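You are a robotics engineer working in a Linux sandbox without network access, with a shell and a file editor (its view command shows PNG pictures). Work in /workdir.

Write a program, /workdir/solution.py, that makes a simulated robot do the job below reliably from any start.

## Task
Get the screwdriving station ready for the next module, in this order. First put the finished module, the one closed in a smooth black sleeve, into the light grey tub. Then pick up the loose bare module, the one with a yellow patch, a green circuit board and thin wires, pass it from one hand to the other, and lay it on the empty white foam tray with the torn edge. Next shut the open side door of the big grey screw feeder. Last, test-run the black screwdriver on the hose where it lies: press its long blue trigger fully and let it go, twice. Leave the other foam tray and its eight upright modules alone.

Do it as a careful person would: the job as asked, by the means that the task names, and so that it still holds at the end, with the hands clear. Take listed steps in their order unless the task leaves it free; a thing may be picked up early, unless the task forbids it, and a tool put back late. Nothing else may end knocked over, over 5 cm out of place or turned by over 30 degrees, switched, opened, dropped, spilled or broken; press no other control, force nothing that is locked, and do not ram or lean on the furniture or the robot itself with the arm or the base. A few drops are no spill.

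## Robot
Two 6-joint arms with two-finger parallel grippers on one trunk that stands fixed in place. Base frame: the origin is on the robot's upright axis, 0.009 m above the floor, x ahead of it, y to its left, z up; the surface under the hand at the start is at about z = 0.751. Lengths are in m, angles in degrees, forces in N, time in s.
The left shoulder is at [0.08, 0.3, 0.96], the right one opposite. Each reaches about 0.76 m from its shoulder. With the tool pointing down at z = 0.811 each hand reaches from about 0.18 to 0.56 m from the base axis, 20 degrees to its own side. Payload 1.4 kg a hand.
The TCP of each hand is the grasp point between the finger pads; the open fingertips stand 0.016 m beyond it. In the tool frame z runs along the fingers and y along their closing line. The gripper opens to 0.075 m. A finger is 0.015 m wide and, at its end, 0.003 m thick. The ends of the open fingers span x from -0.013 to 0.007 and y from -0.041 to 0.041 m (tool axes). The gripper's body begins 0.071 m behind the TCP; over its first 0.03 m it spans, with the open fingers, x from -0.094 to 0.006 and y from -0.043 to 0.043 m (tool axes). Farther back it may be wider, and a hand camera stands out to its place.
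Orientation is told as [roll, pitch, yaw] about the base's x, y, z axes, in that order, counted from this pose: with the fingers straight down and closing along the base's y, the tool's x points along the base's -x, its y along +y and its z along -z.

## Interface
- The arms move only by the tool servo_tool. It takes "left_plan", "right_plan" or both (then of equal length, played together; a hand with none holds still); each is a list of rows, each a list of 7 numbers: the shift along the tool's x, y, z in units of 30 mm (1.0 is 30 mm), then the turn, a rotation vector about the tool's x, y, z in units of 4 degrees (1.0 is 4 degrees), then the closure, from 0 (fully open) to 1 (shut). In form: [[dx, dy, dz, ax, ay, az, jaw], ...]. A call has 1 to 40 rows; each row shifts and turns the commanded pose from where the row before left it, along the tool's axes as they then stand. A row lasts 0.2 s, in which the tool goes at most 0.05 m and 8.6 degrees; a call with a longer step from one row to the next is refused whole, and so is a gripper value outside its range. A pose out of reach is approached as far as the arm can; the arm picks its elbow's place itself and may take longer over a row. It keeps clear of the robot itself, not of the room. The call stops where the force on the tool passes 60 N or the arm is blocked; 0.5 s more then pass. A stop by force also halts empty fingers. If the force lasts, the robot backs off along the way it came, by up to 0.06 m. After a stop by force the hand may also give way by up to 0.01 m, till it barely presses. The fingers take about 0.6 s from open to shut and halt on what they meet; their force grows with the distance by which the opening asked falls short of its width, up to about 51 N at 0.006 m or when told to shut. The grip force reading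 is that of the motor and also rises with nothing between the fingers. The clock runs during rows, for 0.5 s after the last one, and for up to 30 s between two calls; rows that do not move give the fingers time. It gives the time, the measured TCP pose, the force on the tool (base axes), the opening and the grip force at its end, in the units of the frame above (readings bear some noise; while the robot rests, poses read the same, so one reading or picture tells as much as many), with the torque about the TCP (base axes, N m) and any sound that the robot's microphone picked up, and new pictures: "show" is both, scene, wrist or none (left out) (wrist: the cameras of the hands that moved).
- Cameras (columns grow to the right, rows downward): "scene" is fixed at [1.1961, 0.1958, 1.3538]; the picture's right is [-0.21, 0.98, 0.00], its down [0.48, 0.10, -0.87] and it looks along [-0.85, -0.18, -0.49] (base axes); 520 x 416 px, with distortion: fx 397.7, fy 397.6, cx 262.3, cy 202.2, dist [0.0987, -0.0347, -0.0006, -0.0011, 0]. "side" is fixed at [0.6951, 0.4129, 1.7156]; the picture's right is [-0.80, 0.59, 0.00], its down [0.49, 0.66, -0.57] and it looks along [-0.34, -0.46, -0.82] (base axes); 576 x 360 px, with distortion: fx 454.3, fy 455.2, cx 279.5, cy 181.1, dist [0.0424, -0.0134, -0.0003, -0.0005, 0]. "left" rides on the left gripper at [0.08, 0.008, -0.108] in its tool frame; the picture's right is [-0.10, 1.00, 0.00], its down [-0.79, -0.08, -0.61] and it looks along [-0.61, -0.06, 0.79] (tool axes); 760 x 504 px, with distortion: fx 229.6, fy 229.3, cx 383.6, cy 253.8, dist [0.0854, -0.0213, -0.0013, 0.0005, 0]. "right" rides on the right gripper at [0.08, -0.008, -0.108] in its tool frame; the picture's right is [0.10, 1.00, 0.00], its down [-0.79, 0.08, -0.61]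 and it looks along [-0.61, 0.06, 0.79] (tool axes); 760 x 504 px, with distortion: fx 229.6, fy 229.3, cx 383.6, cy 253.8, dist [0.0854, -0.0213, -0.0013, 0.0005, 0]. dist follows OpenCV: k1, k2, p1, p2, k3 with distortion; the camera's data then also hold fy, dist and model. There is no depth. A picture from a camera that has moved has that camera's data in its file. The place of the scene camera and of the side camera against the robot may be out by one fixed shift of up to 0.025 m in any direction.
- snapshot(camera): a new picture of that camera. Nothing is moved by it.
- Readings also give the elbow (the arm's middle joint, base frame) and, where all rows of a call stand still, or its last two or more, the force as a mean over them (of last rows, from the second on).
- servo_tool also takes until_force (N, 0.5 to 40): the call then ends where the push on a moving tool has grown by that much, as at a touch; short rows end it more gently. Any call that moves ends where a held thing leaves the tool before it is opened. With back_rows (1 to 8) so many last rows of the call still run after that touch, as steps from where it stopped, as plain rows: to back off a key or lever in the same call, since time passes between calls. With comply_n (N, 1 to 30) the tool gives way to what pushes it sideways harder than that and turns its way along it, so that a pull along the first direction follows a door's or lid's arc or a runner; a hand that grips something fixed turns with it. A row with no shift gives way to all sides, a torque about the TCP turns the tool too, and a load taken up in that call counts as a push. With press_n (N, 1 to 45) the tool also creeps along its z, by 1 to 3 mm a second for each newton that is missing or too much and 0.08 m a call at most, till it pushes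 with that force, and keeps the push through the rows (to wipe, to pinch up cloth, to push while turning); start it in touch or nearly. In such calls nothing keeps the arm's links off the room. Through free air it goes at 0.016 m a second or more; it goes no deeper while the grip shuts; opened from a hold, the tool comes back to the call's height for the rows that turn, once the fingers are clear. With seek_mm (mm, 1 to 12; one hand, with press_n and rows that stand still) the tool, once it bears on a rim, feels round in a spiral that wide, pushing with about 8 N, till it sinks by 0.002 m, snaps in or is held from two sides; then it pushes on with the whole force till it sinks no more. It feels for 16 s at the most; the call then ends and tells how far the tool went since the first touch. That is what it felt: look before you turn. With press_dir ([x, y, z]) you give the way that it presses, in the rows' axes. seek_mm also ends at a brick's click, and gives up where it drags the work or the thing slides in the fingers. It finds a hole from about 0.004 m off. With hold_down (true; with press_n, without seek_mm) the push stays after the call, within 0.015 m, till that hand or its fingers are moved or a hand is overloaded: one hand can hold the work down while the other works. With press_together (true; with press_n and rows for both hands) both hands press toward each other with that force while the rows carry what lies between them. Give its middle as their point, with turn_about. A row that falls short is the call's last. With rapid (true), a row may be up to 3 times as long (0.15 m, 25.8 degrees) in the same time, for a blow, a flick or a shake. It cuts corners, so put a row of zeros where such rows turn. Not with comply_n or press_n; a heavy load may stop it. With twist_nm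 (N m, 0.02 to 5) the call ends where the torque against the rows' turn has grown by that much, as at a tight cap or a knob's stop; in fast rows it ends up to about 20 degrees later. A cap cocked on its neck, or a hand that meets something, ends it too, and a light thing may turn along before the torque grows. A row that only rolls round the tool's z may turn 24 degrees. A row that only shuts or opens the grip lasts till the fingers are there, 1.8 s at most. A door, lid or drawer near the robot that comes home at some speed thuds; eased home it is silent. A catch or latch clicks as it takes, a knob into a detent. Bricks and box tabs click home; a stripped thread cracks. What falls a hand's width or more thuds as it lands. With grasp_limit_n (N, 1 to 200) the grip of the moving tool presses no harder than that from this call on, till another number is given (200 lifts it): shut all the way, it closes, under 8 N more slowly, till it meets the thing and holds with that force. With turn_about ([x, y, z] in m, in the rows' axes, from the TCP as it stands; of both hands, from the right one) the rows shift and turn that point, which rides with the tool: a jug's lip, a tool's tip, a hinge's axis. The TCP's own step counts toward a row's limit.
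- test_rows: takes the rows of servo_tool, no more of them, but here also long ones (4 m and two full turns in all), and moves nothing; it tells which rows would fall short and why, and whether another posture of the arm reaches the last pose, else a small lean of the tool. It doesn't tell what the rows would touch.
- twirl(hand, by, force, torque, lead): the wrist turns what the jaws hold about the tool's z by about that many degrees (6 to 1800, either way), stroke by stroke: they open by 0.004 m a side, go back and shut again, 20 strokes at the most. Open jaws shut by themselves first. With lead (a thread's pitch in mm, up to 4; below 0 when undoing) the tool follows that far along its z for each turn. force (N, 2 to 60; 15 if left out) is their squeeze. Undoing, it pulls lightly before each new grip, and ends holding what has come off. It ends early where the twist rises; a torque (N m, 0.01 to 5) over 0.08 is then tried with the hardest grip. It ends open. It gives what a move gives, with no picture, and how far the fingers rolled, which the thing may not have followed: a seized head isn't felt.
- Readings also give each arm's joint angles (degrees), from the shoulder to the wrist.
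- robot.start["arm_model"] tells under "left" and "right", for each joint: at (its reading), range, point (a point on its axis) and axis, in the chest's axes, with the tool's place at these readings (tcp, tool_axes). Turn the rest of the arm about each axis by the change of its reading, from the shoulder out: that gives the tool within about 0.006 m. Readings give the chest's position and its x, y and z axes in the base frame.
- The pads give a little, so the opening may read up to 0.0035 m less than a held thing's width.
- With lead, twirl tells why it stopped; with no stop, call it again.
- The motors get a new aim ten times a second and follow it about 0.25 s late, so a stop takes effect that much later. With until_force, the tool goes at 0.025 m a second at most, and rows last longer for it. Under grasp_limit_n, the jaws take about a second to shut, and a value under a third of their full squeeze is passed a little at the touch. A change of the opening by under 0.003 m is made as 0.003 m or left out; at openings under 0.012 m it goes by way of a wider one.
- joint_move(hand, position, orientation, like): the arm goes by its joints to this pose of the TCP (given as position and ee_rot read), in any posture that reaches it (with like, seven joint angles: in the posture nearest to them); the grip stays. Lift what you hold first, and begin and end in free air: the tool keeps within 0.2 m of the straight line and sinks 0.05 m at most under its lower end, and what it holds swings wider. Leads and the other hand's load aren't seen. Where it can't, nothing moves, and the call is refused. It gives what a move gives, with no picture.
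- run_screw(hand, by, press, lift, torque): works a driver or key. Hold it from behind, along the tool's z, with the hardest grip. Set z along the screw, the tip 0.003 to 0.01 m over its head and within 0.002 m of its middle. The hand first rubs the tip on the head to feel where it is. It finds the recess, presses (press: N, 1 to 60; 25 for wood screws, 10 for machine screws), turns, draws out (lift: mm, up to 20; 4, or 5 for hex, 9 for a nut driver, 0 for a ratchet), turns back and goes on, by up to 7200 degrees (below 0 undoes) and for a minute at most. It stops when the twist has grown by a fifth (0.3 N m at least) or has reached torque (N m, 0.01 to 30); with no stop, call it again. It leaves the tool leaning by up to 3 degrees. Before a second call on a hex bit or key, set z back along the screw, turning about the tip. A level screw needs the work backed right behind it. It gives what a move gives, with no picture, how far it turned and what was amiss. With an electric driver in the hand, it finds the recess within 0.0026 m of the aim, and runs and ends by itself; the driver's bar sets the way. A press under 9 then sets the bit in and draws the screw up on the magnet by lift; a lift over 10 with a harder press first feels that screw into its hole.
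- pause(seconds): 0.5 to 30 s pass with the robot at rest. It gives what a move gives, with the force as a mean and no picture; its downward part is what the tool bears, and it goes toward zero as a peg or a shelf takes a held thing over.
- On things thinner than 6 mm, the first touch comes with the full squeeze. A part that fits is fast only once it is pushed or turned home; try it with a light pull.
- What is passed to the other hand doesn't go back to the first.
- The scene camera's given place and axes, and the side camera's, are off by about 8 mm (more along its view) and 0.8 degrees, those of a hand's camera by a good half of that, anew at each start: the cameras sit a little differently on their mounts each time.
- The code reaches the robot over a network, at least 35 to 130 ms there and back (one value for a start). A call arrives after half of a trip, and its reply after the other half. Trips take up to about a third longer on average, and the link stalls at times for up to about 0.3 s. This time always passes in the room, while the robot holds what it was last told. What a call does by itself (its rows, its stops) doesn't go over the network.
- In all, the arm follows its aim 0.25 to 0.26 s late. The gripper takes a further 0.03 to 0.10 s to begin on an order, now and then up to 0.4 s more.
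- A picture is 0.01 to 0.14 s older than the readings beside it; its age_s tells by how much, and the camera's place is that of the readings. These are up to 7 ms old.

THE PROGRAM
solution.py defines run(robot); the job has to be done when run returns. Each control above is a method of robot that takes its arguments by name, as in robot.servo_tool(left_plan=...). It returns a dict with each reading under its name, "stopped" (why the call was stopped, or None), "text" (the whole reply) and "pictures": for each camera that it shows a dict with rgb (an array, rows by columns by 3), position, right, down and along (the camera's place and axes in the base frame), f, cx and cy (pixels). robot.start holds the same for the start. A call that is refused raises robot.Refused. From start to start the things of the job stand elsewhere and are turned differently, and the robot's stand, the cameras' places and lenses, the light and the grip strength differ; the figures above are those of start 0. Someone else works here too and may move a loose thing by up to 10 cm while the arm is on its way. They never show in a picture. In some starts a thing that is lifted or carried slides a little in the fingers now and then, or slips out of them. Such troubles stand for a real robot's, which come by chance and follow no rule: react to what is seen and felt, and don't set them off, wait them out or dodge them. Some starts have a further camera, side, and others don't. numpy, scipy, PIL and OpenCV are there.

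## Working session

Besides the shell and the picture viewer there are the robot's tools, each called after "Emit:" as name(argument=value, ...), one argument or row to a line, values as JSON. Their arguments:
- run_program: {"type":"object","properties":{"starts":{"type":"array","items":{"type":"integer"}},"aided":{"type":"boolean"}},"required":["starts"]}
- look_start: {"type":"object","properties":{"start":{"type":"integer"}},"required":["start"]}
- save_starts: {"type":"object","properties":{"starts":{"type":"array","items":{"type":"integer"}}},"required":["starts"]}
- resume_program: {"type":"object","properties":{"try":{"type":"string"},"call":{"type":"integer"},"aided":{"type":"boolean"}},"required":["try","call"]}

Start 0 reads:
clock: 0.0
left_position: [0.3969, 0.2999, 0.8851]
left_ee_rot: [0.4, 0.0, -0.5]
left_force: [-0.6, -0.4, -0.2]
left_torque: [0.04, 0.0, -0.01]
left_width: 0.075
left_grip_force: 0.1
left_joint angles: [0.3, 26.7, 0.0, 93.2, 60.1, 90.4, -0.3]
left_elbow: [0.199, 0.2989, 1.1961]
right_position: [0.3085, -0.2974, 0.8852]
right_ee_rot: [0.5, -0.8, 0.6]
right_force: [0.4, 0.1, 0.2]
right_torque: [-0.01, 0.03, 0.01]
right_width: 0.075
right_grip_force: 0.0
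right_joint angles: [0.3, 7.7, 0.0, 118.3, 53.2, 89.5, -0.3]
right_elbow: [0.1161, -0.3, 1.2218]
chest position: [0.0001, -0.0, 0.9599]
chest axes: [[1.0, 0.0, 0.0], [0.0, 1.0, 0.0], [0.0, 0.0, 1.0]]
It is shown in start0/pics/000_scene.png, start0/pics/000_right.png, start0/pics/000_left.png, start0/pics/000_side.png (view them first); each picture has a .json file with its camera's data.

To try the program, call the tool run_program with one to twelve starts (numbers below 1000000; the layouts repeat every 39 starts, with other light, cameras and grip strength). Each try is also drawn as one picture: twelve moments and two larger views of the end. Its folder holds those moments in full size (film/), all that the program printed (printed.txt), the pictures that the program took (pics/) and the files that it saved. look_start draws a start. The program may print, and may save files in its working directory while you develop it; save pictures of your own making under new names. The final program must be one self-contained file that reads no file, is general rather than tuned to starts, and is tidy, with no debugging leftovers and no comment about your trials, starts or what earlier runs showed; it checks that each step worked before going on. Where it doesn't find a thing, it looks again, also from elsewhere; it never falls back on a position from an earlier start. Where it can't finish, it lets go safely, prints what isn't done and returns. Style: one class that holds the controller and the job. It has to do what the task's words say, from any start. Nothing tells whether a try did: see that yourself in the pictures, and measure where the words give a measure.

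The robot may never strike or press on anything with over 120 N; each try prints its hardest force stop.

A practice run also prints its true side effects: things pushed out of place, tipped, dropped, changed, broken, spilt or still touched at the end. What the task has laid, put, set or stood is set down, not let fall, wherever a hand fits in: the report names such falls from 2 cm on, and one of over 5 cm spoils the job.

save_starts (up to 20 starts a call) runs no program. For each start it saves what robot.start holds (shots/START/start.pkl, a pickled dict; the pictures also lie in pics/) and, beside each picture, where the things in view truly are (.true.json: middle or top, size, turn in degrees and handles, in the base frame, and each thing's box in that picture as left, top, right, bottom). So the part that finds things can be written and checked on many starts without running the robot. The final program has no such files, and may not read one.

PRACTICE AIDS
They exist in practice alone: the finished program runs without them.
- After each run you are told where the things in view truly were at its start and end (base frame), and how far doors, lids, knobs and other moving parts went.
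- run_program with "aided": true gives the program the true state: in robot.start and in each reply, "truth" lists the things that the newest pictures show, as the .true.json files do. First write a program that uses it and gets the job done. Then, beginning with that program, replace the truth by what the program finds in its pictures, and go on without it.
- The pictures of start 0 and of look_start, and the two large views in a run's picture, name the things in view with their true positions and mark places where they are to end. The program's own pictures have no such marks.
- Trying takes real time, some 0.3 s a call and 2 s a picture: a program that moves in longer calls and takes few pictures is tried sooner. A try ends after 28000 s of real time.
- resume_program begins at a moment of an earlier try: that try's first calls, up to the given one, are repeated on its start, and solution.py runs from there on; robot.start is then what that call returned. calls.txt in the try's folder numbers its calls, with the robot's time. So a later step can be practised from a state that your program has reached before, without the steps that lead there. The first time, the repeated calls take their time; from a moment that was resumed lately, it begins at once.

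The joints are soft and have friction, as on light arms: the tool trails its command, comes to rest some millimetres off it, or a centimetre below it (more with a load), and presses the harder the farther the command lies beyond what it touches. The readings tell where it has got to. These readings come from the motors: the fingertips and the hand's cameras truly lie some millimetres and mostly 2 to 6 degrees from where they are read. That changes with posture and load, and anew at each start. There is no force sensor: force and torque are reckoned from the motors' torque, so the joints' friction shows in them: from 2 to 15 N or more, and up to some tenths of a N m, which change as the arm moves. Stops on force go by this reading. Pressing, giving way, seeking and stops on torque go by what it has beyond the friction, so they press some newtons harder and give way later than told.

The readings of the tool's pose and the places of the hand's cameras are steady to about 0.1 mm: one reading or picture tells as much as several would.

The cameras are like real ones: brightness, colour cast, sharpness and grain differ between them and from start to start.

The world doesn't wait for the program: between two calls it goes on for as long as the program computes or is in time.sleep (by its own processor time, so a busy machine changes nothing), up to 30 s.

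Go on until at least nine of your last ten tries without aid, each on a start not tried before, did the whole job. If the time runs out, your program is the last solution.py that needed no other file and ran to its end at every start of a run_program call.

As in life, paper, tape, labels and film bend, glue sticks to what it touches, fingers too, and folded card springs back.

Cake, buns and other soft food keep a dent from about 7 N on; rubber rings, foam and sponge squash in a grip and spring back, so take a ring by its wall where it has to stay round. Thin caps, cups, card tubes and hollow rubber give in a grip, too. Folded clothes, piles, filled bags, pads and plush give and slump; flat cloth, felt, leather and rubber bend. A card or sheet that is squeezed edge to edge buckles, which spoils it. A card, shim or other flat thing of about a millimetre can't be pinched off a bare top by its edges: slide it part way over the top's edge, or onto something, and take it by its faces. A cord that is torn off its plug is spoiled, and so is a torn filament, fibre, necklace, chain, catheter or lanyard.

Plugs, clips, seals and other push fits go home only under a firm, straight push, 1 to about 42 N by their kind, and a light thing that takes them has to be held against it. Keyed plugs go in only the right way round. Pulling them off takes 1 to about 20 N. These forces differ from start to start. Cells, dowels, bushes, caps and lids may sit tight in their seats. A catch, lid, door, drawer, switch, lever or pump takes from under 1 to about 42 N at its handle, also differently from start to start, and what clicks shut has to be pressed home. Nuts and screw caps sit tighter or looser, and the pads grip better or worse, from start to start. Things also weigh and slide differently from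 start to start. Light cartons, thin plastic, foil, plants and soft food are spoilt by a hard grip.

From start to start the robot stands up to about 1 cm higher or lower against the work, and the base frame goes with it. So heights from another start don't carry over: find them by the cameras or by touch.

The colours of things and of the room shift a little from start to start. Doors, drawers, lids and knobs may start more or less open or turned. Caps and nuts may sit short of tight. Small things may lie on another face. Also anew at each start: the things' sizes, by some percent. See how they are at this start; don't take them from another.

```bash
cd /workdir; ls -laR . | head -50; for f in start0/pics/*.json; do echo $f; cat $f; echo; done; nproc; free -g; python3 --version
```

```text
.:
total 16
drwxr-xr-x  4 agent agent 4096 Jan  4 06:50 .
drwxr-xr-x 22 root  root  4096 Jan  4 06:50 ..
drwxr-xr-x  2 agent agent 4096 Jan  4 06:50 pics
drwxr-xr-x  3 agent agent 4096 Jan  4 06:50 start0

./pics:
total 8
drwxr-xr-x 2 agent agent 4096 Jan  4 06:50 .
drwxr-xr-x 4 agent agent 4096 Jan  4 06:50 ..

./start0:
total 12
drwxr-xr-x 3 agent agent 4096 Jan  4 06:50 .
drwxr-xr-x 4 agent agent 4096 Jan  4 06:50 ..
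drwxr-xr-x 2 agent agent 4096 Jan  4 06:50 pics

./start0/pics:
total 1564
drwxr-xr-x 2 agent agent   4096 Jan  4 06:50 .
drwxr-xr-x 3 agent agent   4096 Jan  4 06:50 ..
-rw-r--r-- 1 agent agent    278 Jan  1  1970 000_left.json
-rw-r--r-- 1 agent agent 437876 Jan  1  1970 000_left.png
-rw-r--r-- 1 agent agent    275 Jan  1  1970 000_right.json
-rw-r--r-- 1 agent agent 460783 Jan  1  1970 000_right.png
-rw-r--r-- 1 agent agent    277 Jan  1  1970 000_scene.json
-rw-r--r-- 1 agent agent 322169 Jan  1  1970 000_scene.png
-rw-r--r-- 1 agent agent    278 Jan  1  1970 000_side.json
-rw-r--r-- 1 agent agent 351946 Jan  1  1970 000_side.png
start0/pics/000_left.json
{"position": [0.3166, 0.3074, 0.9919], "right": [0.1048, 0.9945, 0.0073], "down": [0.7867, -0.0873, 0.6112], "along": [0.6084, -0.0583, -0.7915], "f": 229.6, "cx": 383.6, "cy": 253.8, "fy": 229.3, "dist": [0.0854, -0.0213, -0.0013, 0.0005, 0], "model": "radial", "age_s": 0.043}
start0/pics/000_right.json
{"position": [0.2271, -0.3066, 0.9922], "right": [-0.1089, 0.994, 0.0081], "down": [0.7766, 0.08, 0.6249], "along": [0.6205, 0.0743, -0.7806], "f": 229.6, "cx": 383.6, "cy": 253.8, "fy": 229.3, "dist": [0.0854, -0.0213, -0.0013, 0.0005, 0], "model": "radial", "age_s": 0.021}
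start0/pics/000_scene.json
{"position": [1.1961, 0.1958, 1.3538], "right": [-0.2068, 0.9784, 0.0], "down": [0.4792, 0.1013, -0.8718], "along": [-0.853, -0.1803, -0.4898], "f": 397.7, "cx": 262.3, "cy": 202.2, "fy": 397.6, "dist": [0.0987, -0.0347, -0.0006, -0.0011, 0], "model": "radial", "age_s": 0.044}
start0/pics/000_side.json
{"position": [0.6951, 0.4129, 1.7156], "right": [-0.8043, 0.5942, 0.0], "down": [0.4896, 0.6626, -0.5668], "along": [-0.3368, -0.4558, -0.8239], "f": 454.3, "cx": 279.5, "cy": 181.1, "fy": 455.2, "dist": [0.0424, -0.0134, -0.0003, -0.0005, 0], "model": "radial", "age_s": 0.023}
2
               total        used        free      shared  buff/cache   available
Mem:               3           0           3           0           0           3
Swap:              0           0           0
Python 3.13.15
```

View /workdir/start0/pics/000_scene.png

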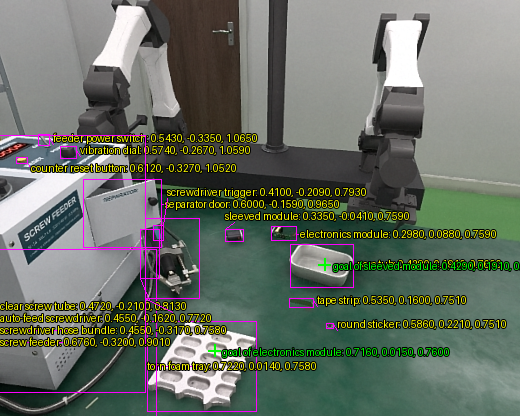

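View /workdir/start0/pics/000_side.png

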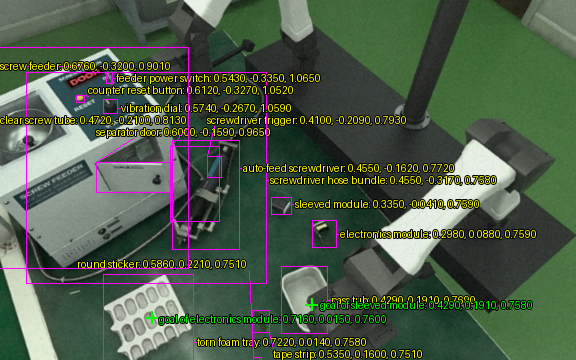

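View /workdir/start0/pics/000_left.png

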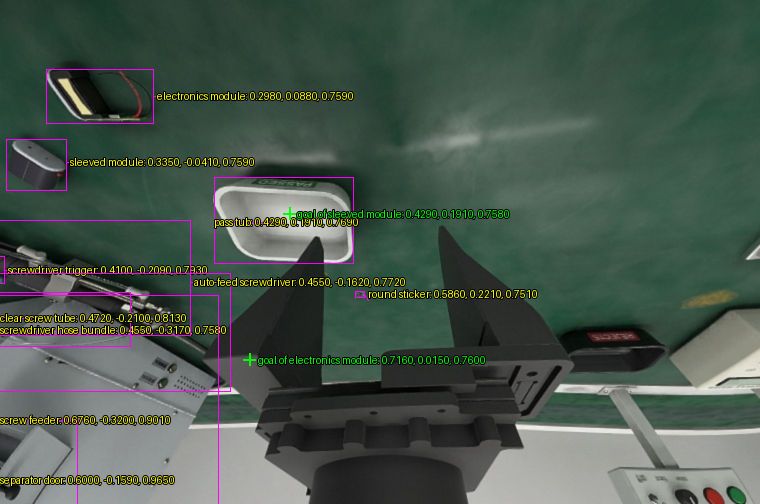

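View /workdir/start0/pics/000_right.png

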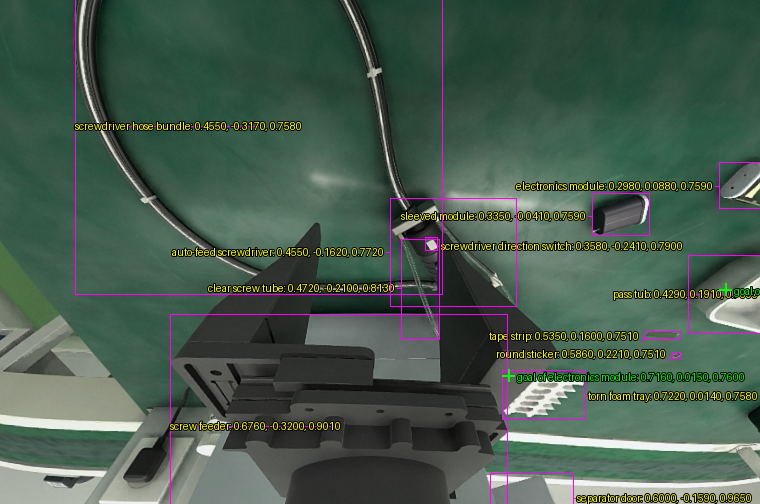

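Emit:
save_starts(
  starts=[0,1,2,3,4,5,6,7,8,9,10,11,12,13,14,15,16,17,18,19],
)

```text
shots/0: start.pkl, pics/000_scene.true.json, pics/000_right.true.json, pics/000_left.true.json, pics/000_side.true.json
shots/1: start.pkl, pics/000_scene.true.json, pics/000_right.true.json, pics/000_left.true.json, pics/000_side.true.json
shots/2: start.pkl, pics/000_scene.true.json, pics/000_right.true.json, pics/000_left.true.json, pics/000_side.true.json
shots/3: start.pkl, pics/000_scene.true.json, pics/000_right.true.json, pics/000_left.true.json, pics/000_side.true.json
shots/4: start.pkl, pics/000_scene.true.json, pics/000_right.true.json, pics/000_left.true.json, pics/000_side.true.json
shots/5: start.pkl, pics/000_scene.true.json, pics/000_right.true.json, pics/000_left.true.json, pics/000_side.true.json
shots/6: start.pkl, pics/000_scene.true.json, pics/000_right.true.json, pics/000_left.true.json, pics/000_side.true.json
shots/7: start.pkl, pics/000_scene.true.json, pics/000_right.true.json, pics/000_left.true.json, pics/000_side.true.json
shots/8: start.pkl, pics/000_scene.true.json, pics/000_right.true.json, pics/000_left.true.json, pics/000_side.true.json
shots/9: start.pkl, pics/000_scene.true.json, pics/000_right.true.json, pics/000_left.true.json, pics/000_side.true.json
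shots/10: start.pkl, pics/000_scene.true.json, pics/000_right.true.json, pics/000_left.true.json, pics/000_side.true.json
shots/11: start.pkl, pics/000_scene.true.json, pics/000_right.true.json, pics/000_left.true.json, pics/000_side.true.json
shots/12: start.pkl, pics/000_scene.true.json, pics/000_right.true.json, pics/000_left.true.json, pics/000_side.true.json
shots/13: start.pkl, pics/000_scene.true.json, pics/000_right.true.json, pics/000_left.true.json, pics/000_side.true.json
shots/14: start.pkl, pics/000_scene.true.json, pics/000_right.true.json, pics/000_left.true.json, pics/000_side.true.json
shots/15: start.pkl, pics/000_scene.true.json, pics/000_right.true.json, pics/000_left.true.json, pics/000_side.true.json
shots/16: start.pkl, pics/000_scene.true.json, pics/000_right.true.json, pics/000_left.true.json, pics/000_side.true.json
shots/17: start.pkl, pics/000_scene.true.json, pics/000_right.true.json, pics/000_left.true.json, pics/000_side.true.json
shots/18: start.pkl, pics/000_scene.true.json, pics/000_right.true.json, pics/000_left.true.json, pics/000_side.true.json
shots/19: start.pkl, pics/000_scene.true.json, pics/000_right.true.json, pics/000_left.true.json, pics/000_side.true.json
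```

Emit:
save_starts(
  starts=[20,21,22,23,24,25,26,27,28,29,30,31,32,33,34,35,36,37,38,39],
)

```text
shots/20: start.pkl, pics/000_scene.true.json, pics/000_right.true.json, pics/000_left.true.json, pics/000_side.true.json
shots/21: start.pkl, pics/000_scene.true.json, pics/000_right.true.json, pics/000_left.true.json, pics/000_side.true.json
shots/22: start.pkl, pics/000_scene.true.json, pics/000_right.true.json, pics/000_left.true.json, pics/000_side.true.json
shots/23: start.pkl, pics/000_scene.true.json, pics/000_right.true.json, pics/000_left.true.json, pics/000_side.true.json
shots/24: start.pkl, pics/000_scene.true.json, pics/000_right.true.json, pics/000_left.true.json, pics/000_side.true.json
shots/25: start.pkl, pics/000_scene.true.json, pics/000_right.true.json, pics/000_left.true.json, pics/000_side.true.json
shots/26: start.pkl, pics/000_scene.true.json, pics/000_right.true.json, pics/000_left.true.json, pics/000_side.true.json
shots/27: start.pkl, pics/000_scene.true.json, pics/000_right.true.json, pics/000_left.true.json, pics/000_side.true.json
shots/28: start.pkl, pics/000_scene.true.json, pics/000_right.true.json, pics/000_left.true.json, pics/000_side.true.json
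shots/29: start.pkl, pics/000_scene.true.json, pics/000_right.true.json, pics/000_left.true.json, pics/000_side.true.json
shots/30: start.pkl, pics/000_scene.true.json, pics/000_right.true.json, pics/000_left.true.json, pics/000_side.true.json
shots/31: start.pkl, pics/000_scene.true.json, pics/000_right.true.json, pics/000_left.true.json, pics/000_side.true.json
shots/32: start.pkl, pics/000_scene.true.json, pics/000_right.true.json, pics/000_left.true.json, pics/000_side.true.json
shots/33: start.pkl, pics/000_scene.true.json, pics/000_right.true.json, pics/000_left.true.json, pics/000_side.true.json
shots/34: start.pkl, pics/000_scene.true.json, pics/000_right.true.json, pics/000_left.true.json, pics/000_side.true.json
shots/35: start.pkl, pics/000_scene.true.json, pics/000_right.true.json, pics/000_left.true.json, pics/000_side.true.json
shots/36: start.pkl, pics/000_scene.true.json, pics/000_right.true.json, pics/000_left.true.json, pics/000_side.true.json
shots/37: start.pkl, pics/000_scene.true.json, pics/000_right.true.json, pics/000_left.true.json, pics/000_side.true.json
shots/38: start.pkl, pics/000_scene.true.json, pics/000_right.true.json, pics/000_left.true.json, pics/000_side.true.json
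shots/39: start.pkl, pics/000_scene.true.json, pics/000_right.true.json, pics/000_left.true.json, pics/000_side.true.json
```

```bash
cd /workdir; ls -R shots/0; for c in scene side left right; do echo $c; cat shots/0/pics/000_$c.true.json; echo; done; python3 -c "
import pickle
s=pickle.load(open('shots/0/start.pkl','rb'))
for k,v in s.items():
    if k=='pictures':
        for c,p in v.items(): print(c,{a:(b if a!='rgb' else b.shape) for a,b in p.items()})
    else: print(k,v)
"; pip list 2>/dev/null
```

```text
shots/0:
pics
start.pkl

shots/0/pics:
000_left.json
000_left.png
000_left.true.json
000_right.json
000_right.png
000_right.true.json
000_scene.json
000_scene.png
000_scene.true.json
000_side.json
000_side.png
000_side.true.json
scene
{"time_s": 0.0, "things": [{"name": "sleeved module", "centre": [0.335, -0.041, 0.759], "size": [0.045, 0.034, 0.017], "yaw": -65.0, "tilt": 0, "foot_top_z": [0.751, 0.768], "box": [225, 229, 243, 241]}, {"name": "pass tub", "centre": [0.429, 0.191, 0.769], "size": [0.126, 0.087, 0.037], "yaw": -103.0, "tilt": 0, "foot_top_z": [0.751, 0.787], "box": [290, 244, 353, 287]}, {"name": "electronics module", "centre": [0.298, 0.088, 0.759], "size": [0.062, 0.035, 0.018], "yaw": 80.0, "tilt": 0, "foot_top_z": [0.751, 0.768], "box": [271, 226, 296, 240]}, {"name": "torn foam tray", "centre": [0.722, 0.014, 0.758], "size": [0.134, 0.144, 0.014], "yaw": 85.0, "tilt": 0, "foot_top_z": [0.751, 0.765], "box": [147, 321, 256, 411]}, {"name": "separator door", "centre": [0.6, -0.159, 0.965], "handles": [[0.574, -0.119, 0.976]], "moves": "turns", "axis": [0.0, 0.0, -1.0], "pivot": [0.651, -0.196, 0.916], "now": 40.0, "shut_open": [0.0, 110.0], "box": [83, 179, 161, 247]}, {"name": "screwdriver trigger", "centre": [0.41, -0.209, 0.793], "handles":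 [[0.427, -0.197, 0.795]], "moves": "turns", "axis": [-0.58, 0.82, 0.0], "pivot": [0.385, -0.227, 0.791], "now": -0.0, "shut_open": [0.0, 3.0], "box": [153, 225, 163, 240]}, {"name": "screwdriver direction switch", "centre": [0.358, -0.241, 0.79], "handles": [[0.358, -0.241, 0.792]], "moves": "slides", "axis": [0.58, -0.82, 0.0], "now": -0.004, "shut_open": [-0.004, 0.004]}, {"name": "screwdriver hose bundle", "centre": [0.455, -0.317, 0.758], "corners": [[0.844, -0.306, 0.775], [0.797, -0.152, 0.756], [0.152, -0.365, 0.756], [0.228, -0.524, 0.756]], "top_z": 0.775, "box": [-15, 249, 156, 417]}, {"name": "clear screw tube", "centre": [0.472, -0.21, 0.813], "corners": [[0.564, -0.147, 0.799], [0.566, -0.135, 0.793], [0.364, -0.27, 0.774], [0.364, -0.27, 0.774]], "top_z": 0.84, "box": [140, 229, 159, 278]}, {"name": "auto-feed screwdriver", "centre": [0.455, -0.162, 0.772], "size": [0.33, 0.088, 0.044], "yaw": -145.0, "tilt": 1, "foot_top_z": [0.748, 0.796], "handles": [[0.408, -0.211, 0.77]], "box": [145, 218, 199, 298]}, {"name": "tape strip", "centre": [0.535, 0.16, 0.751], "size": [0.047, 0.012, 0.0], "yaw": -95.0, "tilt": 0, "foot_top_z": [0.751, 0.751], "box": [289, 298, 313, 307]}, {"name": "round sticker", "centre": [0.586, 0.221, 0.751], "size": [0.014, 0.013, 0.0], "yaw": -25.0, "tilt": 0, "foot_top_z": [0.751, 0.751], "box": [326, 323, 333, 328]}, {"name": "feeder power switch", "centre": [0.543, -0.335, 1.065], "handles": [[0.543, -0.337, 1.069]], "moves": "turns", "axis": [1.0, 0.04, 0.0], "pivot": [0.543, -0.33, 1.054], "now": 24.0, "shut_open": [-24.0, 24.0], "box": [38, 134, 49, 145]}, {"name": "vibration dial", "centre": [0.574, -0.267, 1.059], "handles": [[0.574, -0.267, 1.06]], "moves": "turns", "axis": [0.0, 0.0, -1.0], "pivot": [0.574, -0.267, 1.051],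 "now": 0.0, "shut_open": [-110.0, 110.0], "box": [60, 146, 76, 158]}, {"name": "counter reset button", "centre": [0.612, -0.327, 1.052], "handles": [[0.612, -0.327, 1.055]], "moves": "slides", "axis": [0.0, 0.0, -1.0], "now": -0.0, "shut_open": [0.0, 0.002], "box": [16, 157, 27, 163]}, {"name": "screw feeder", "centre": [0.676, -0.32, 0.901], "size": [0.355, 0.249, 0.3], "yaw": -178.0, "tilt": 0, "foot_top_z": [0.751, 1.051], "box": [-14, 135, 145, 392]}]}
side
{"time_s": 0.0, "things": [{"name": "sleeved module", "centre": [0.335, -0.041, 0.759], "size": [0.045, 0.034, 0.017], "yaw": -65.0, "tilt": 0, "foot_top_z": [0.751, 0.768], "box": [271, 197, 291, 214]}, {"name": "pass tub", "centre": [0.429, 0.191, 0.769], "size": [0.126, 0.087, 0.037], "yaw": -103.0, "tilt": 0, "foot_top_z": [0.751, 0.787], "box": [281, 266, 327, 333]}, {"name": "electronics module", "centre": [0.298, 0.088, 0.759], "size": [0.062, 0.035, 0.018], "yaw": 80.0, "tilt": 0, "foot_top_z": [0.751, 0.768], "box": [312, 220, 336, 247]}, {"name": "torn foam tray", "centre": [0.722, 0.014, 0.758], "size": [0.134, 0.144, 0.014], "yaw": 85.0, "tilt": 0, "foot_top_z": [0.751, 0.765], "box": [103, 274, 193, 364]}, {"name": "separator door", "centre": [0.6, -0.159, 0.965], "handles": [[0.574, -0.119, 0.976]], "moves": "turns", "axis": [0.0, 0.0, -1.0], "pivot": [0.651, -0.196, 0.916], "now": 40.0, "shut_open": [0.0, 110.0], "box": [96, 162, 171, 192]}, {"name": "screwdriver trigger", "centre": [0.41, -0.209, 0.793], "handles": [[0.427, -0.197, 0.795]], "moves": "turns", "axis": [-0.58, 0.82, 0.0], "pivot": [0.385, -0.227, 0.791], "now": -0.0, "shut_open": [0.0, 3.0], "box": [207, 156, 221, 177]}, {"name": "screwdriver direction switch", "centre": [0.358, -0.241, 0.79], "handles": [[0.358, -0.241, 0.792]], "moves":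 "slides", "axis": [0.58, -0.82, 0.0], "now": -0.004, "shut_open": [-0.004, 0.004]}, {"name": "screwdriver hose bundle", "centre": [0.455, -0.317, 0.758], "corners": [[0.844, -0.306, 0.775], [0.797, -0.152, 0.756], [0.152, -0.365, 0.756], [0.228, -0.524, 0.756]], "top_z": 0.775, "box": [26, 72, 266, 283]}, {"name": "clear screw tube", "centre": [0.472, -0.21, 0.813], "corners": [[0.564, -0.147, 0.799], [0.566, -0.135, 0.793], [0.364, -0.27, 0.774], [0.364, -0.27, 0.774]], "top_z": 0.84, "box": [170, 146, 219, 221]}, {"name": "auto-feed screwdriver", "centre": [0.455, -0.162, 0.772], "size": [0.33, 0.088, 0.044], "yaw": -145.0, "tilt": 1, "foot_top_z": [0.748, 0.796], "handles": [[0.408, -0.211, 0.77]], "box": [172, 140, 239, 249]}, {"name": "tape strip", "centre": [0.535, 0.16, 0.751], "size": [0.047, 0.012, 0.0], "yaw": -95.0, "tilt": 0, "foot_top_z": [0.751, 0.751], "box": [252, 310, 269, 332]}, {"name": "round sticker", "centre": [0.586, 0.221, 0.751], "size": [0.014, 0.013, 0.0], "yaw": -25.0, "tilt": 0, "foot_top_z": [0.751, 0.751], "box": [253, 357, 261, 365]}, {"name": "feeder power switch", "centre": [0.543, -0.335, 1.065], "handles": [[0.543, -0.337, 1.069]], "moves": "turns", "axis": [1.0, 0.04, 0.0], "pivot": [0.543, -0.33, 1.054], "now": 24.0, "shut_open": [-24.0, 24.0], "box": [106, 72, 112, 83]}, {"name": "vibration dial", "centre": [0.574, -0.267, 1.059], "handles": [[0.574, -0.267, 1.06]], "moves": "turns", "axis": [0.0, 0.0, -1.0], "pivot": [0.574, -0.267, 1.051], "now": 0.0, "shut_open": [-110.0, 110.0], "box": [103, 99, 117, 113]}, {"name": "counter reset button", "centre": [0.612, -0.327, 1.052], "handles": [[0.612, -0.327, 1.055]], "moves": "slides", "axis": [0.0, 0.0, -1.0], "now": -0.0, "shut_open": [0.0, 0.002], "box": [76, 95, 84, 102]}, {"name":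 "screw feeder", "centre": [0.676, -0.32, 0.901], "size": [0.355, 0.249, 0.3], "yaw": -178.0, "tilt": 0, "foot_top_z": [0.751, 1.051], "box": [-20, 47, 188, 268]}]}
left
{"time_s": 0.0, "things": [{"name": "sleeved module", "centre": [0.335, -0.041, 0.759], "size": [0.045, 0.034, 0.017], "yaw": -65.0, "tilt": 0, "foot_top_z": [0.751, 0.768], "box": [6, 139, 66, 190]}, {"name": "pass tub", "centre": [0.429, 0.191, 0.769], "size": [0.126, 0.087, 0.037], "yaw": -103.0, "tilt": 0, "foot_top_z": [0.751, 0.787], "box": [214, 177, 353, 263]}, {"name": "electronics module", "centre": [0.298, 0.088, 0.759], "size": [0.062, 0.035, 0.018], "yaw": 80.0, "tilt": 0, "foot_top_z": [0.751, 0.768], "box": [46, 69, 153, 123]}, {"name": "torn foam tray", "centre": [0.722, 0.014, 0.758], "size": [0.134, 0.144, 0.014], "yaw": 85.0, "tilt": 0, "foot_top_z": [0.751, 0.765]}, {"name": "separator door", "centre": [0.6, -0.159, 0.965], "handles": [[0.574, -0.119, 0.976]], "moves": "turns", "axis": [0.0, 0.0, -1.0], "pivot": [0.651, -0.196, 0.916], "now": 40.0, "shut_open": [0.0, 110.0], "box": [-32, 418, 77, 538]}, {"name": "screwdriver trigger", "centre": [0.41, -0.209, 0.793], "handles": [[0.427, -0.197, 0.795]], "moves": "turns", "axis": [-0.58, 0.82, 0.0], "pivot": [0.385, -0.227, 0.791], "now": -0.0, "shut_open": [0.0, 3.0], "box": [-44, 256, 4, 283]}, {"name": "screwdriver direction switch", "centre": [0.358, -0.241, 0.79], "handles": [[0.358, -0.241, 0.792]], "moves": "slides", "axis": [0.58, -0.82, 0.0], "now": -0.004, "shut_open": [-0.004, 0.004]}, {"name": "screwdriver hose bundle", "centre": [0.455, -0.317, 0.758], "corners": [[0.844, -0.306, 0.775], [0.797, -0.152, 0.756], [0.152, -0.365, 0.756], [0.228, -0.524, 0.756]], "top_z": 0.775, "box": [-43, 273, 230, 391]}, {"name": "clear screw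 tube", "centre": [0.472, -0.21, 0.813], "corners": [[0.564, -0.147, 0.799], [0.566, -0.135, 0.793], [0.364, -0.27, 0.774], [0.364, -0.27, 0.774]], "top_z": 0.84, "box": [-43, 292, 130, 346]}, {"name": "auto-feed screwdriver", "centre": [0.455, -0.162, 0.772], "size": [0.33, 0.088, 0.044], "yaw": -145.0, "tilt": 1, "foot_top_z": [0.748, 0.796], "handles": [[0.408, -0.211, 0.77]], "box": [-43, 220, 190, 335]}, {"name": "tape strip", "centre": [0.535, 0.16, 0.751], "size": [0.047, 0.012, 0.0], "yaw": -95.0, "tilt": 0, "foot_top_z": [0.751, 0.751]}, {"name": "round sticker", "centre": [0.586, 0.221, 0.751], "size": [0.014, 0.013, 0.0], "yaw": -25.0, "tilt": 0, "foot_top_z": [0.751, 0.751], "box": [355, 291, 364, 297]}, {"name": "feeder power switch", "centre": [0.543, -0.335, 1.065], "handles": [[0.543, -0.337, 1.069]], "moves": "turns", "axis": [1.0, 0.04, 0.0], "pivot": [0.543, -0.33, 1.054], "now": 24.0, "shut_open": [-24.0, 24.0]}, {"name": "vibration dial", "centre": [0.574, -0.267, 1.059], "handles": [[0.574, -0.267, 1.06]], "moves": "turns", "axis": [0.0, 0.0, -1.0], "pivot": [0.574, -0.267, 1.051], "now": 0.0, "shut_open": [-110.0, 110.0]}, {"name": "counter reset button", "centre": [0.612, -0.327, 1.052], "handles": [[0.612, -0.327, 1.055]], "moves": "slides", "axis": [0.0, 0.0, -1.0], "now": -0.0, "shut_open": [0.0, 0.002]}, {"name": "screw feeder", "centre": [0.676, -0.32, 0.901], "size": [0.355, 0.249, 0.3], "yaw": -178.0, "tilt": 0, "foot_top_z": [0.751, 1.051], "box": [-43, 295, 218, 543]}]}
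right
{"time_s": 0.0, "things": [{"name": "sleeved module", "centre": [0.335, -0.041, 0.759], "size": [0.045, 0.034, 0.017], "yaw": -65.0, "tilt": 0, "foot_top_z": [0.751, 0.768], "box": [592, 193, 649, 235]}, {"name": "pass tub", "centre": [0.429, 0.191, 0.769], "size": [0.126, 0.087, 0.037], "yaw": -103.0, "tilt": 0, "foot_top_z": [0.751, 0.787], "box": [688, 255, 813, 333]}, {"name": "electronics module", "centre": [0.298, 0.088, 0.759], "size": [0.062, 0.035, 0.018], "yaw": 80.0, "tilt": 0, "foot_top_z": [0.751, 0.768], "box": [719, 162, 793, 208]}, {"name": "torn foam tray", "centre": [0.722, 0.014, 0.758], "size": [0.134, 0.144, 0.014], "yaw": 85.0, "tilt": 0, "foot_top_z": [0.751, 0.765], "box": [502, 370, 585, 419]}, {"name": "separator door", "centre": [0.6, -0.159, 0.965], "handles": [[0.574, -0.119, 0.976]], "moves": "turns", "axis": [0.0, 0.0, -1.0], "pivot": [0.651, -0.196, 0.916], "now": 40.0, "shut_open": [0.0, 110.0], "box": [490, 473, 573, 543]}, {"name": "screwdriver trigger", "centre": [0.41, -0.209, 0.793], "handles": [[0.427, -0.197, 0.795]], "moves": "turns", "axis": [-0.58, 0.82, 0.0], "pivot": [0.385, -0.227, 0.791], "now": -0.0, "shut_open": [0.0, 3.0]}, {"name": "screwdriver direction switch", "centre": [0.358, -0.241, 0.79], "handles": [[0.358, -0.241, 0.792]], "moves": "slides", "axis": [0.58, -0.82, 0.0], "now": -0.004, "shut_open": [-0.004, 0.004], "box": [425, 237, 437, 250]}, {"name": "screwdriver hose bundle", "centre": [0.455, -0.317, 0.758], "corners": [[0.844, -0.306, 0.775], [0.797, -0.152, 0.756], [0.152, -0.365, 0.756], [0.228, -0.524, 0.756]], "top_z": 0.775, "box": [75, -36, 442, 294]}, {"name": "clear screw tube", "centre": [0.472, -0.21, 0.813], "corners": [[0.564, -0.147, 0.799], [0.566, -0.135, 0.793], [0.364, -0.27, 0.774], [0.364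, -0.27, 0.774]], "top_z": 0.84, "box": [401, 239, 439, 339]}, {"name": "auto-feed screwdriver", "centre": [0.455, -0.162, 0.772], "size": [0.33, 0.088, 0.044], "yaw": -145.0, "tilt": 1, "foot_top_z": [0.748, 0.796], "handles": [[0.408, -0.211, 0.77]], "box": [390, 198, 516, 306]}, {"name": "tape strip", "centre": [0.535, 0.16, 0.751], "size": [0.047, 0.012, 0.0], "yaw": -95.0, "tilt": 0, "foot_top_z": [0.751, 0.751], "box": [645, 331, 680, 339]}, {"name": "round sticker", "centre": [0.586, 0.221, 0.751], "size": [0.014, 0.013, 0.0], "yaw": -25.0, "tilt": 0, "foot_top_z": [0.751, 0.751], "box": [672, 352, 681, 358]}, {"name": "feeder power switch", "centre": [0.543, -0.335, 1.065], "handles": [[0.543, -0.337, 1.069]], "moves": "turns", "axis": [1.0, 0.04, 0.0], "pivot": [0.543, -0.33, 1.054], "now": 24.0, "shut_open": [-24.0, 24.0]}, {"name": "vibration dial", "centre": [0.574, -0.267, 1.059], "handles": [[0.574, -0.267, 1.06]], "moves": "turns", "axis": [0.0, 0.0, -1.0], "pivot": [0.574, -0.267, 1.051], "now": 0.0, "shut_open": [-110.0, 110.0]}, {"name": "counter reset button", "centre": [0.612, -0.327, 1.052], "handles": [[0.612, -0.327, 1.055]], "moves": "slides", "axis": [0.0, 0.0, -1.0], "now": -0.0, "shut_open": [0.0, 0.002]}, {"name": "screw feeder", "centre": [0.676, -0.32, 0.901], "size": [0.355, 0.249, 0.3], "yaw": -178.0, "tilt": 0, "foot_top_z": [0.751, 1.051], "box": [170, 314, 507, 543]}]}
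stopped None
text clock: 0.0
left_position: [0.3969, 0.2999, 0.8851]
left_ee_rot: [0.4, 0.0, -0.5]
left_force: [-0.6, -0.4, -0.2]
left_torque: [0.04, 0.0, -0.01]
left_width: 0.075
left_grip_force: 0.1
left_joint angles: [0.3, 26.7, 0.0, 93.2, 60.1, 90.4, -0.3]
left_elbow: [0.199, 0.2989, 1.1961]
right_position: [0.3085, -0.2974, 0.8852]
right_ee_rot: [0.5, -0.8, 0.6]
right_force: [0.4, 0.1, 0.2]
right_torque: [-0.01, 0.03, 0.01]
right_width: 0.075
right_grip_force: 0.0
right_joint angles: [0.3, 7.7, 0.0, 118.3, 53.2, 89.5, -0.3]
right_elbow: [0.1161, -0.3, 1.2218]
chest position: [0.0001, -0.0, 0.9599]
chest axes: [[1.0, 0.0, 0.0], [0.0, 1.0, 0.0], [0.0, 0.0, 1.0]]
clock 0.0
left_position [0.3969, 0.2999, 0.8851]
left_ee_rot [0.4, 0.0, -0.5]
left_force [-0.6, -0.4, -0.2]
left_torque [0.04, 0.0, -0.01]
left_width 0.075
left_grip_force 0.1
left_joint angles [0.3, 26.7, 0.0, 93.2, 60.1, 90.4, -0.3]
left_elbow [0.199, 0.2989, 1.1961]
right_position [0.3085, -0.2974, 0.8852]
right_ee_rot [0.5, -0.8, 0.6]
right_force [0.4, 0.1, 0.2]
right_torque [-0.01, 0.03, 0.01]
right_width 0.075
right_grip_force 0.0
right_joint angles [0.3, 7.7, 0.0, 118.3, 53.2, 89.5, -0.3]
right_elbow [0.1161, -0.3, 1.2218]
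chest position [0.0001, -0.0, 0.9599]
chest axes [[1.0, 0.0, 0.0], [0.0, 1.0, 0.0], [0.0, 0.0, 1.0]]
scene {'position': array([1.1961, 0.1958, 1.3538]), 'right': array([-0.2068,  0.9784,  0.    ]), 'down': array([ 0.4792,  0.1013, -0.8718]), 'along': array([-0.853 , -0.1803, -0.4898]), 'f': 397.7, 'cx': 262.3, 'cy': 202.2, 'fy': 397.6, 'dist': array([ 0.0987, -0.0347, -0.0006, -0.0011,  0.    ]), 'model': 'radial', 'age_s': 0.044, 'rgb': (416, 520, 3)}
right {'position': array([ 0.2271, -0.3066,  0.9922]), 'right': array([-0.1089,  0.994 ,  0.0081]), 'down': array([0.7766, 0.08  , 0.6249]), 'along': array([ 0.6205,  0.0743, -0.7806]), 'f': 229.6, 'cx': 383.6, 'cy': 253.8, 'fy': 229.3, 'dist': array([ 0.0854, -0.0213, -0.0013,  0.0005,  0.    ]), 'model': 'radial', 'age_s': 0.021, 'rgb': (504, 760, 3)}
left {'position': array([0.3166, 0.3074, 0.9919]), 'right': array([0.1048, 0.9945, 0.0073]), 'down': array([ 0.7867, -0.0873,  0.6112]), 'along': array([ 0.6084, -0.0583, -0.7915]), 'f': 229.6, 'cx': 383.6, 'cy': 253.8, 'fy': 229.3, 'dist': array([ 0.0854, -0.0213, -0.0013,  0.0005,  0.    ]), 'model': 'radial', 'age_s': 0.043, 'rgb': (504, 760, 3)}
side {'position': array([0.6951, 0.4129, 1.7156]), 'right': array([-0.8043,  0.5942,  0.    ]), 'down': array([ 0.4896,  0.6626, -0.5668]), 'along': array([-0.3368, -0.4558, -0.8239]), 'f': 454.3, 'cx': 279.5, 'cy': 181.1, 'fy': 455.2, 'dist': array([ 0.0424, -0.0134, -0.0003, -0.0005,  0.    ]), 'model': 'radial', 'age_s': 0.023, 'rgb': (360, 576, 3)}
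arm_model {'left': {'at': [0.27, 26.74, 0.0, 93.24, 60.07, 90.4, -0.25], 'range': [[-148.0, 173.0], [-88.0, 118.0], [0.0, 0.0], [2.0, 175.0], [-88.0, 88.0], [2.0, 178.0], [-118.0, 118.0]], 'point': [[0.06, 0.3, -0.0409], [0.08, 0.2999, 0.0], [0.08, 0.2999, 0.0], [0.1988, 0.2993, 0.2358], [0.441, 0.2982, 0.1653], [0.4804, 0.2981, 0.0913], [0.4409, 0.2985, 0.056]], 'axis': [[0.0, 0.0, -1.0], [0.0046, 1.0, 0.0], [0.0, 0.0, 0.0], [0.0046, 1.0, 0.0], [0.0046, 1.0, 0.0], [1.0, -0.0046, -0.0008], [0.0008, -0.0069, 1.0]], 'slides': [False, False, False, False, False, False, False], 'tcp': [0.3968, 0.2998, -0.0749], 'tool_axes': [[-1.0, 0.009, 0.0008], [0.009, 0.9999, 0.0069], [-0.0008, 0.0069, -1.0]]}, 'right': {'at': [0.29, 7.73, 0.0, 118.27, 53.15, 89.49, -0.28], 'range': [[-148.0, 173.0], [-88.0, 118.0], [0.0, 0.0], [2.0, 175.0], [-88.0, 88.0], [2.0, 178.0], [-118.0, 118.0]], 'point': [[0.06, -0.3, -0.0409], [0.08, -0.2999, 0.0], [0.08, -0.2999, 0.0], [0.1155, -0.2997, 0.2616], [0.349, -0.2985, 0.1661], [0.3896, -0.2984, 0.0927], [0.3506, -0.2982, 0.0568]], 'axis': [[0.0, 0.0, 1.0], [-0.005, 1.0, 0.0], [0.0, 0.0, 0.0], [-0.005, 1.0, 0.0], [-0.005, 1.0, 0.0], [-0.9999, -0.005, -0.0147], [0.0147, 0.009, -0.9999]], 'slides': [False, False, False, False, False, False, False], 'tcp': [0.3085, -0.2975, -0.0748], 'tool_axes': [[-0.9998, -0.0099, -0.0148], [-0.01, 0.9999, 0.0089], [0.0147, 0.009, -0.9999]]}}
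```

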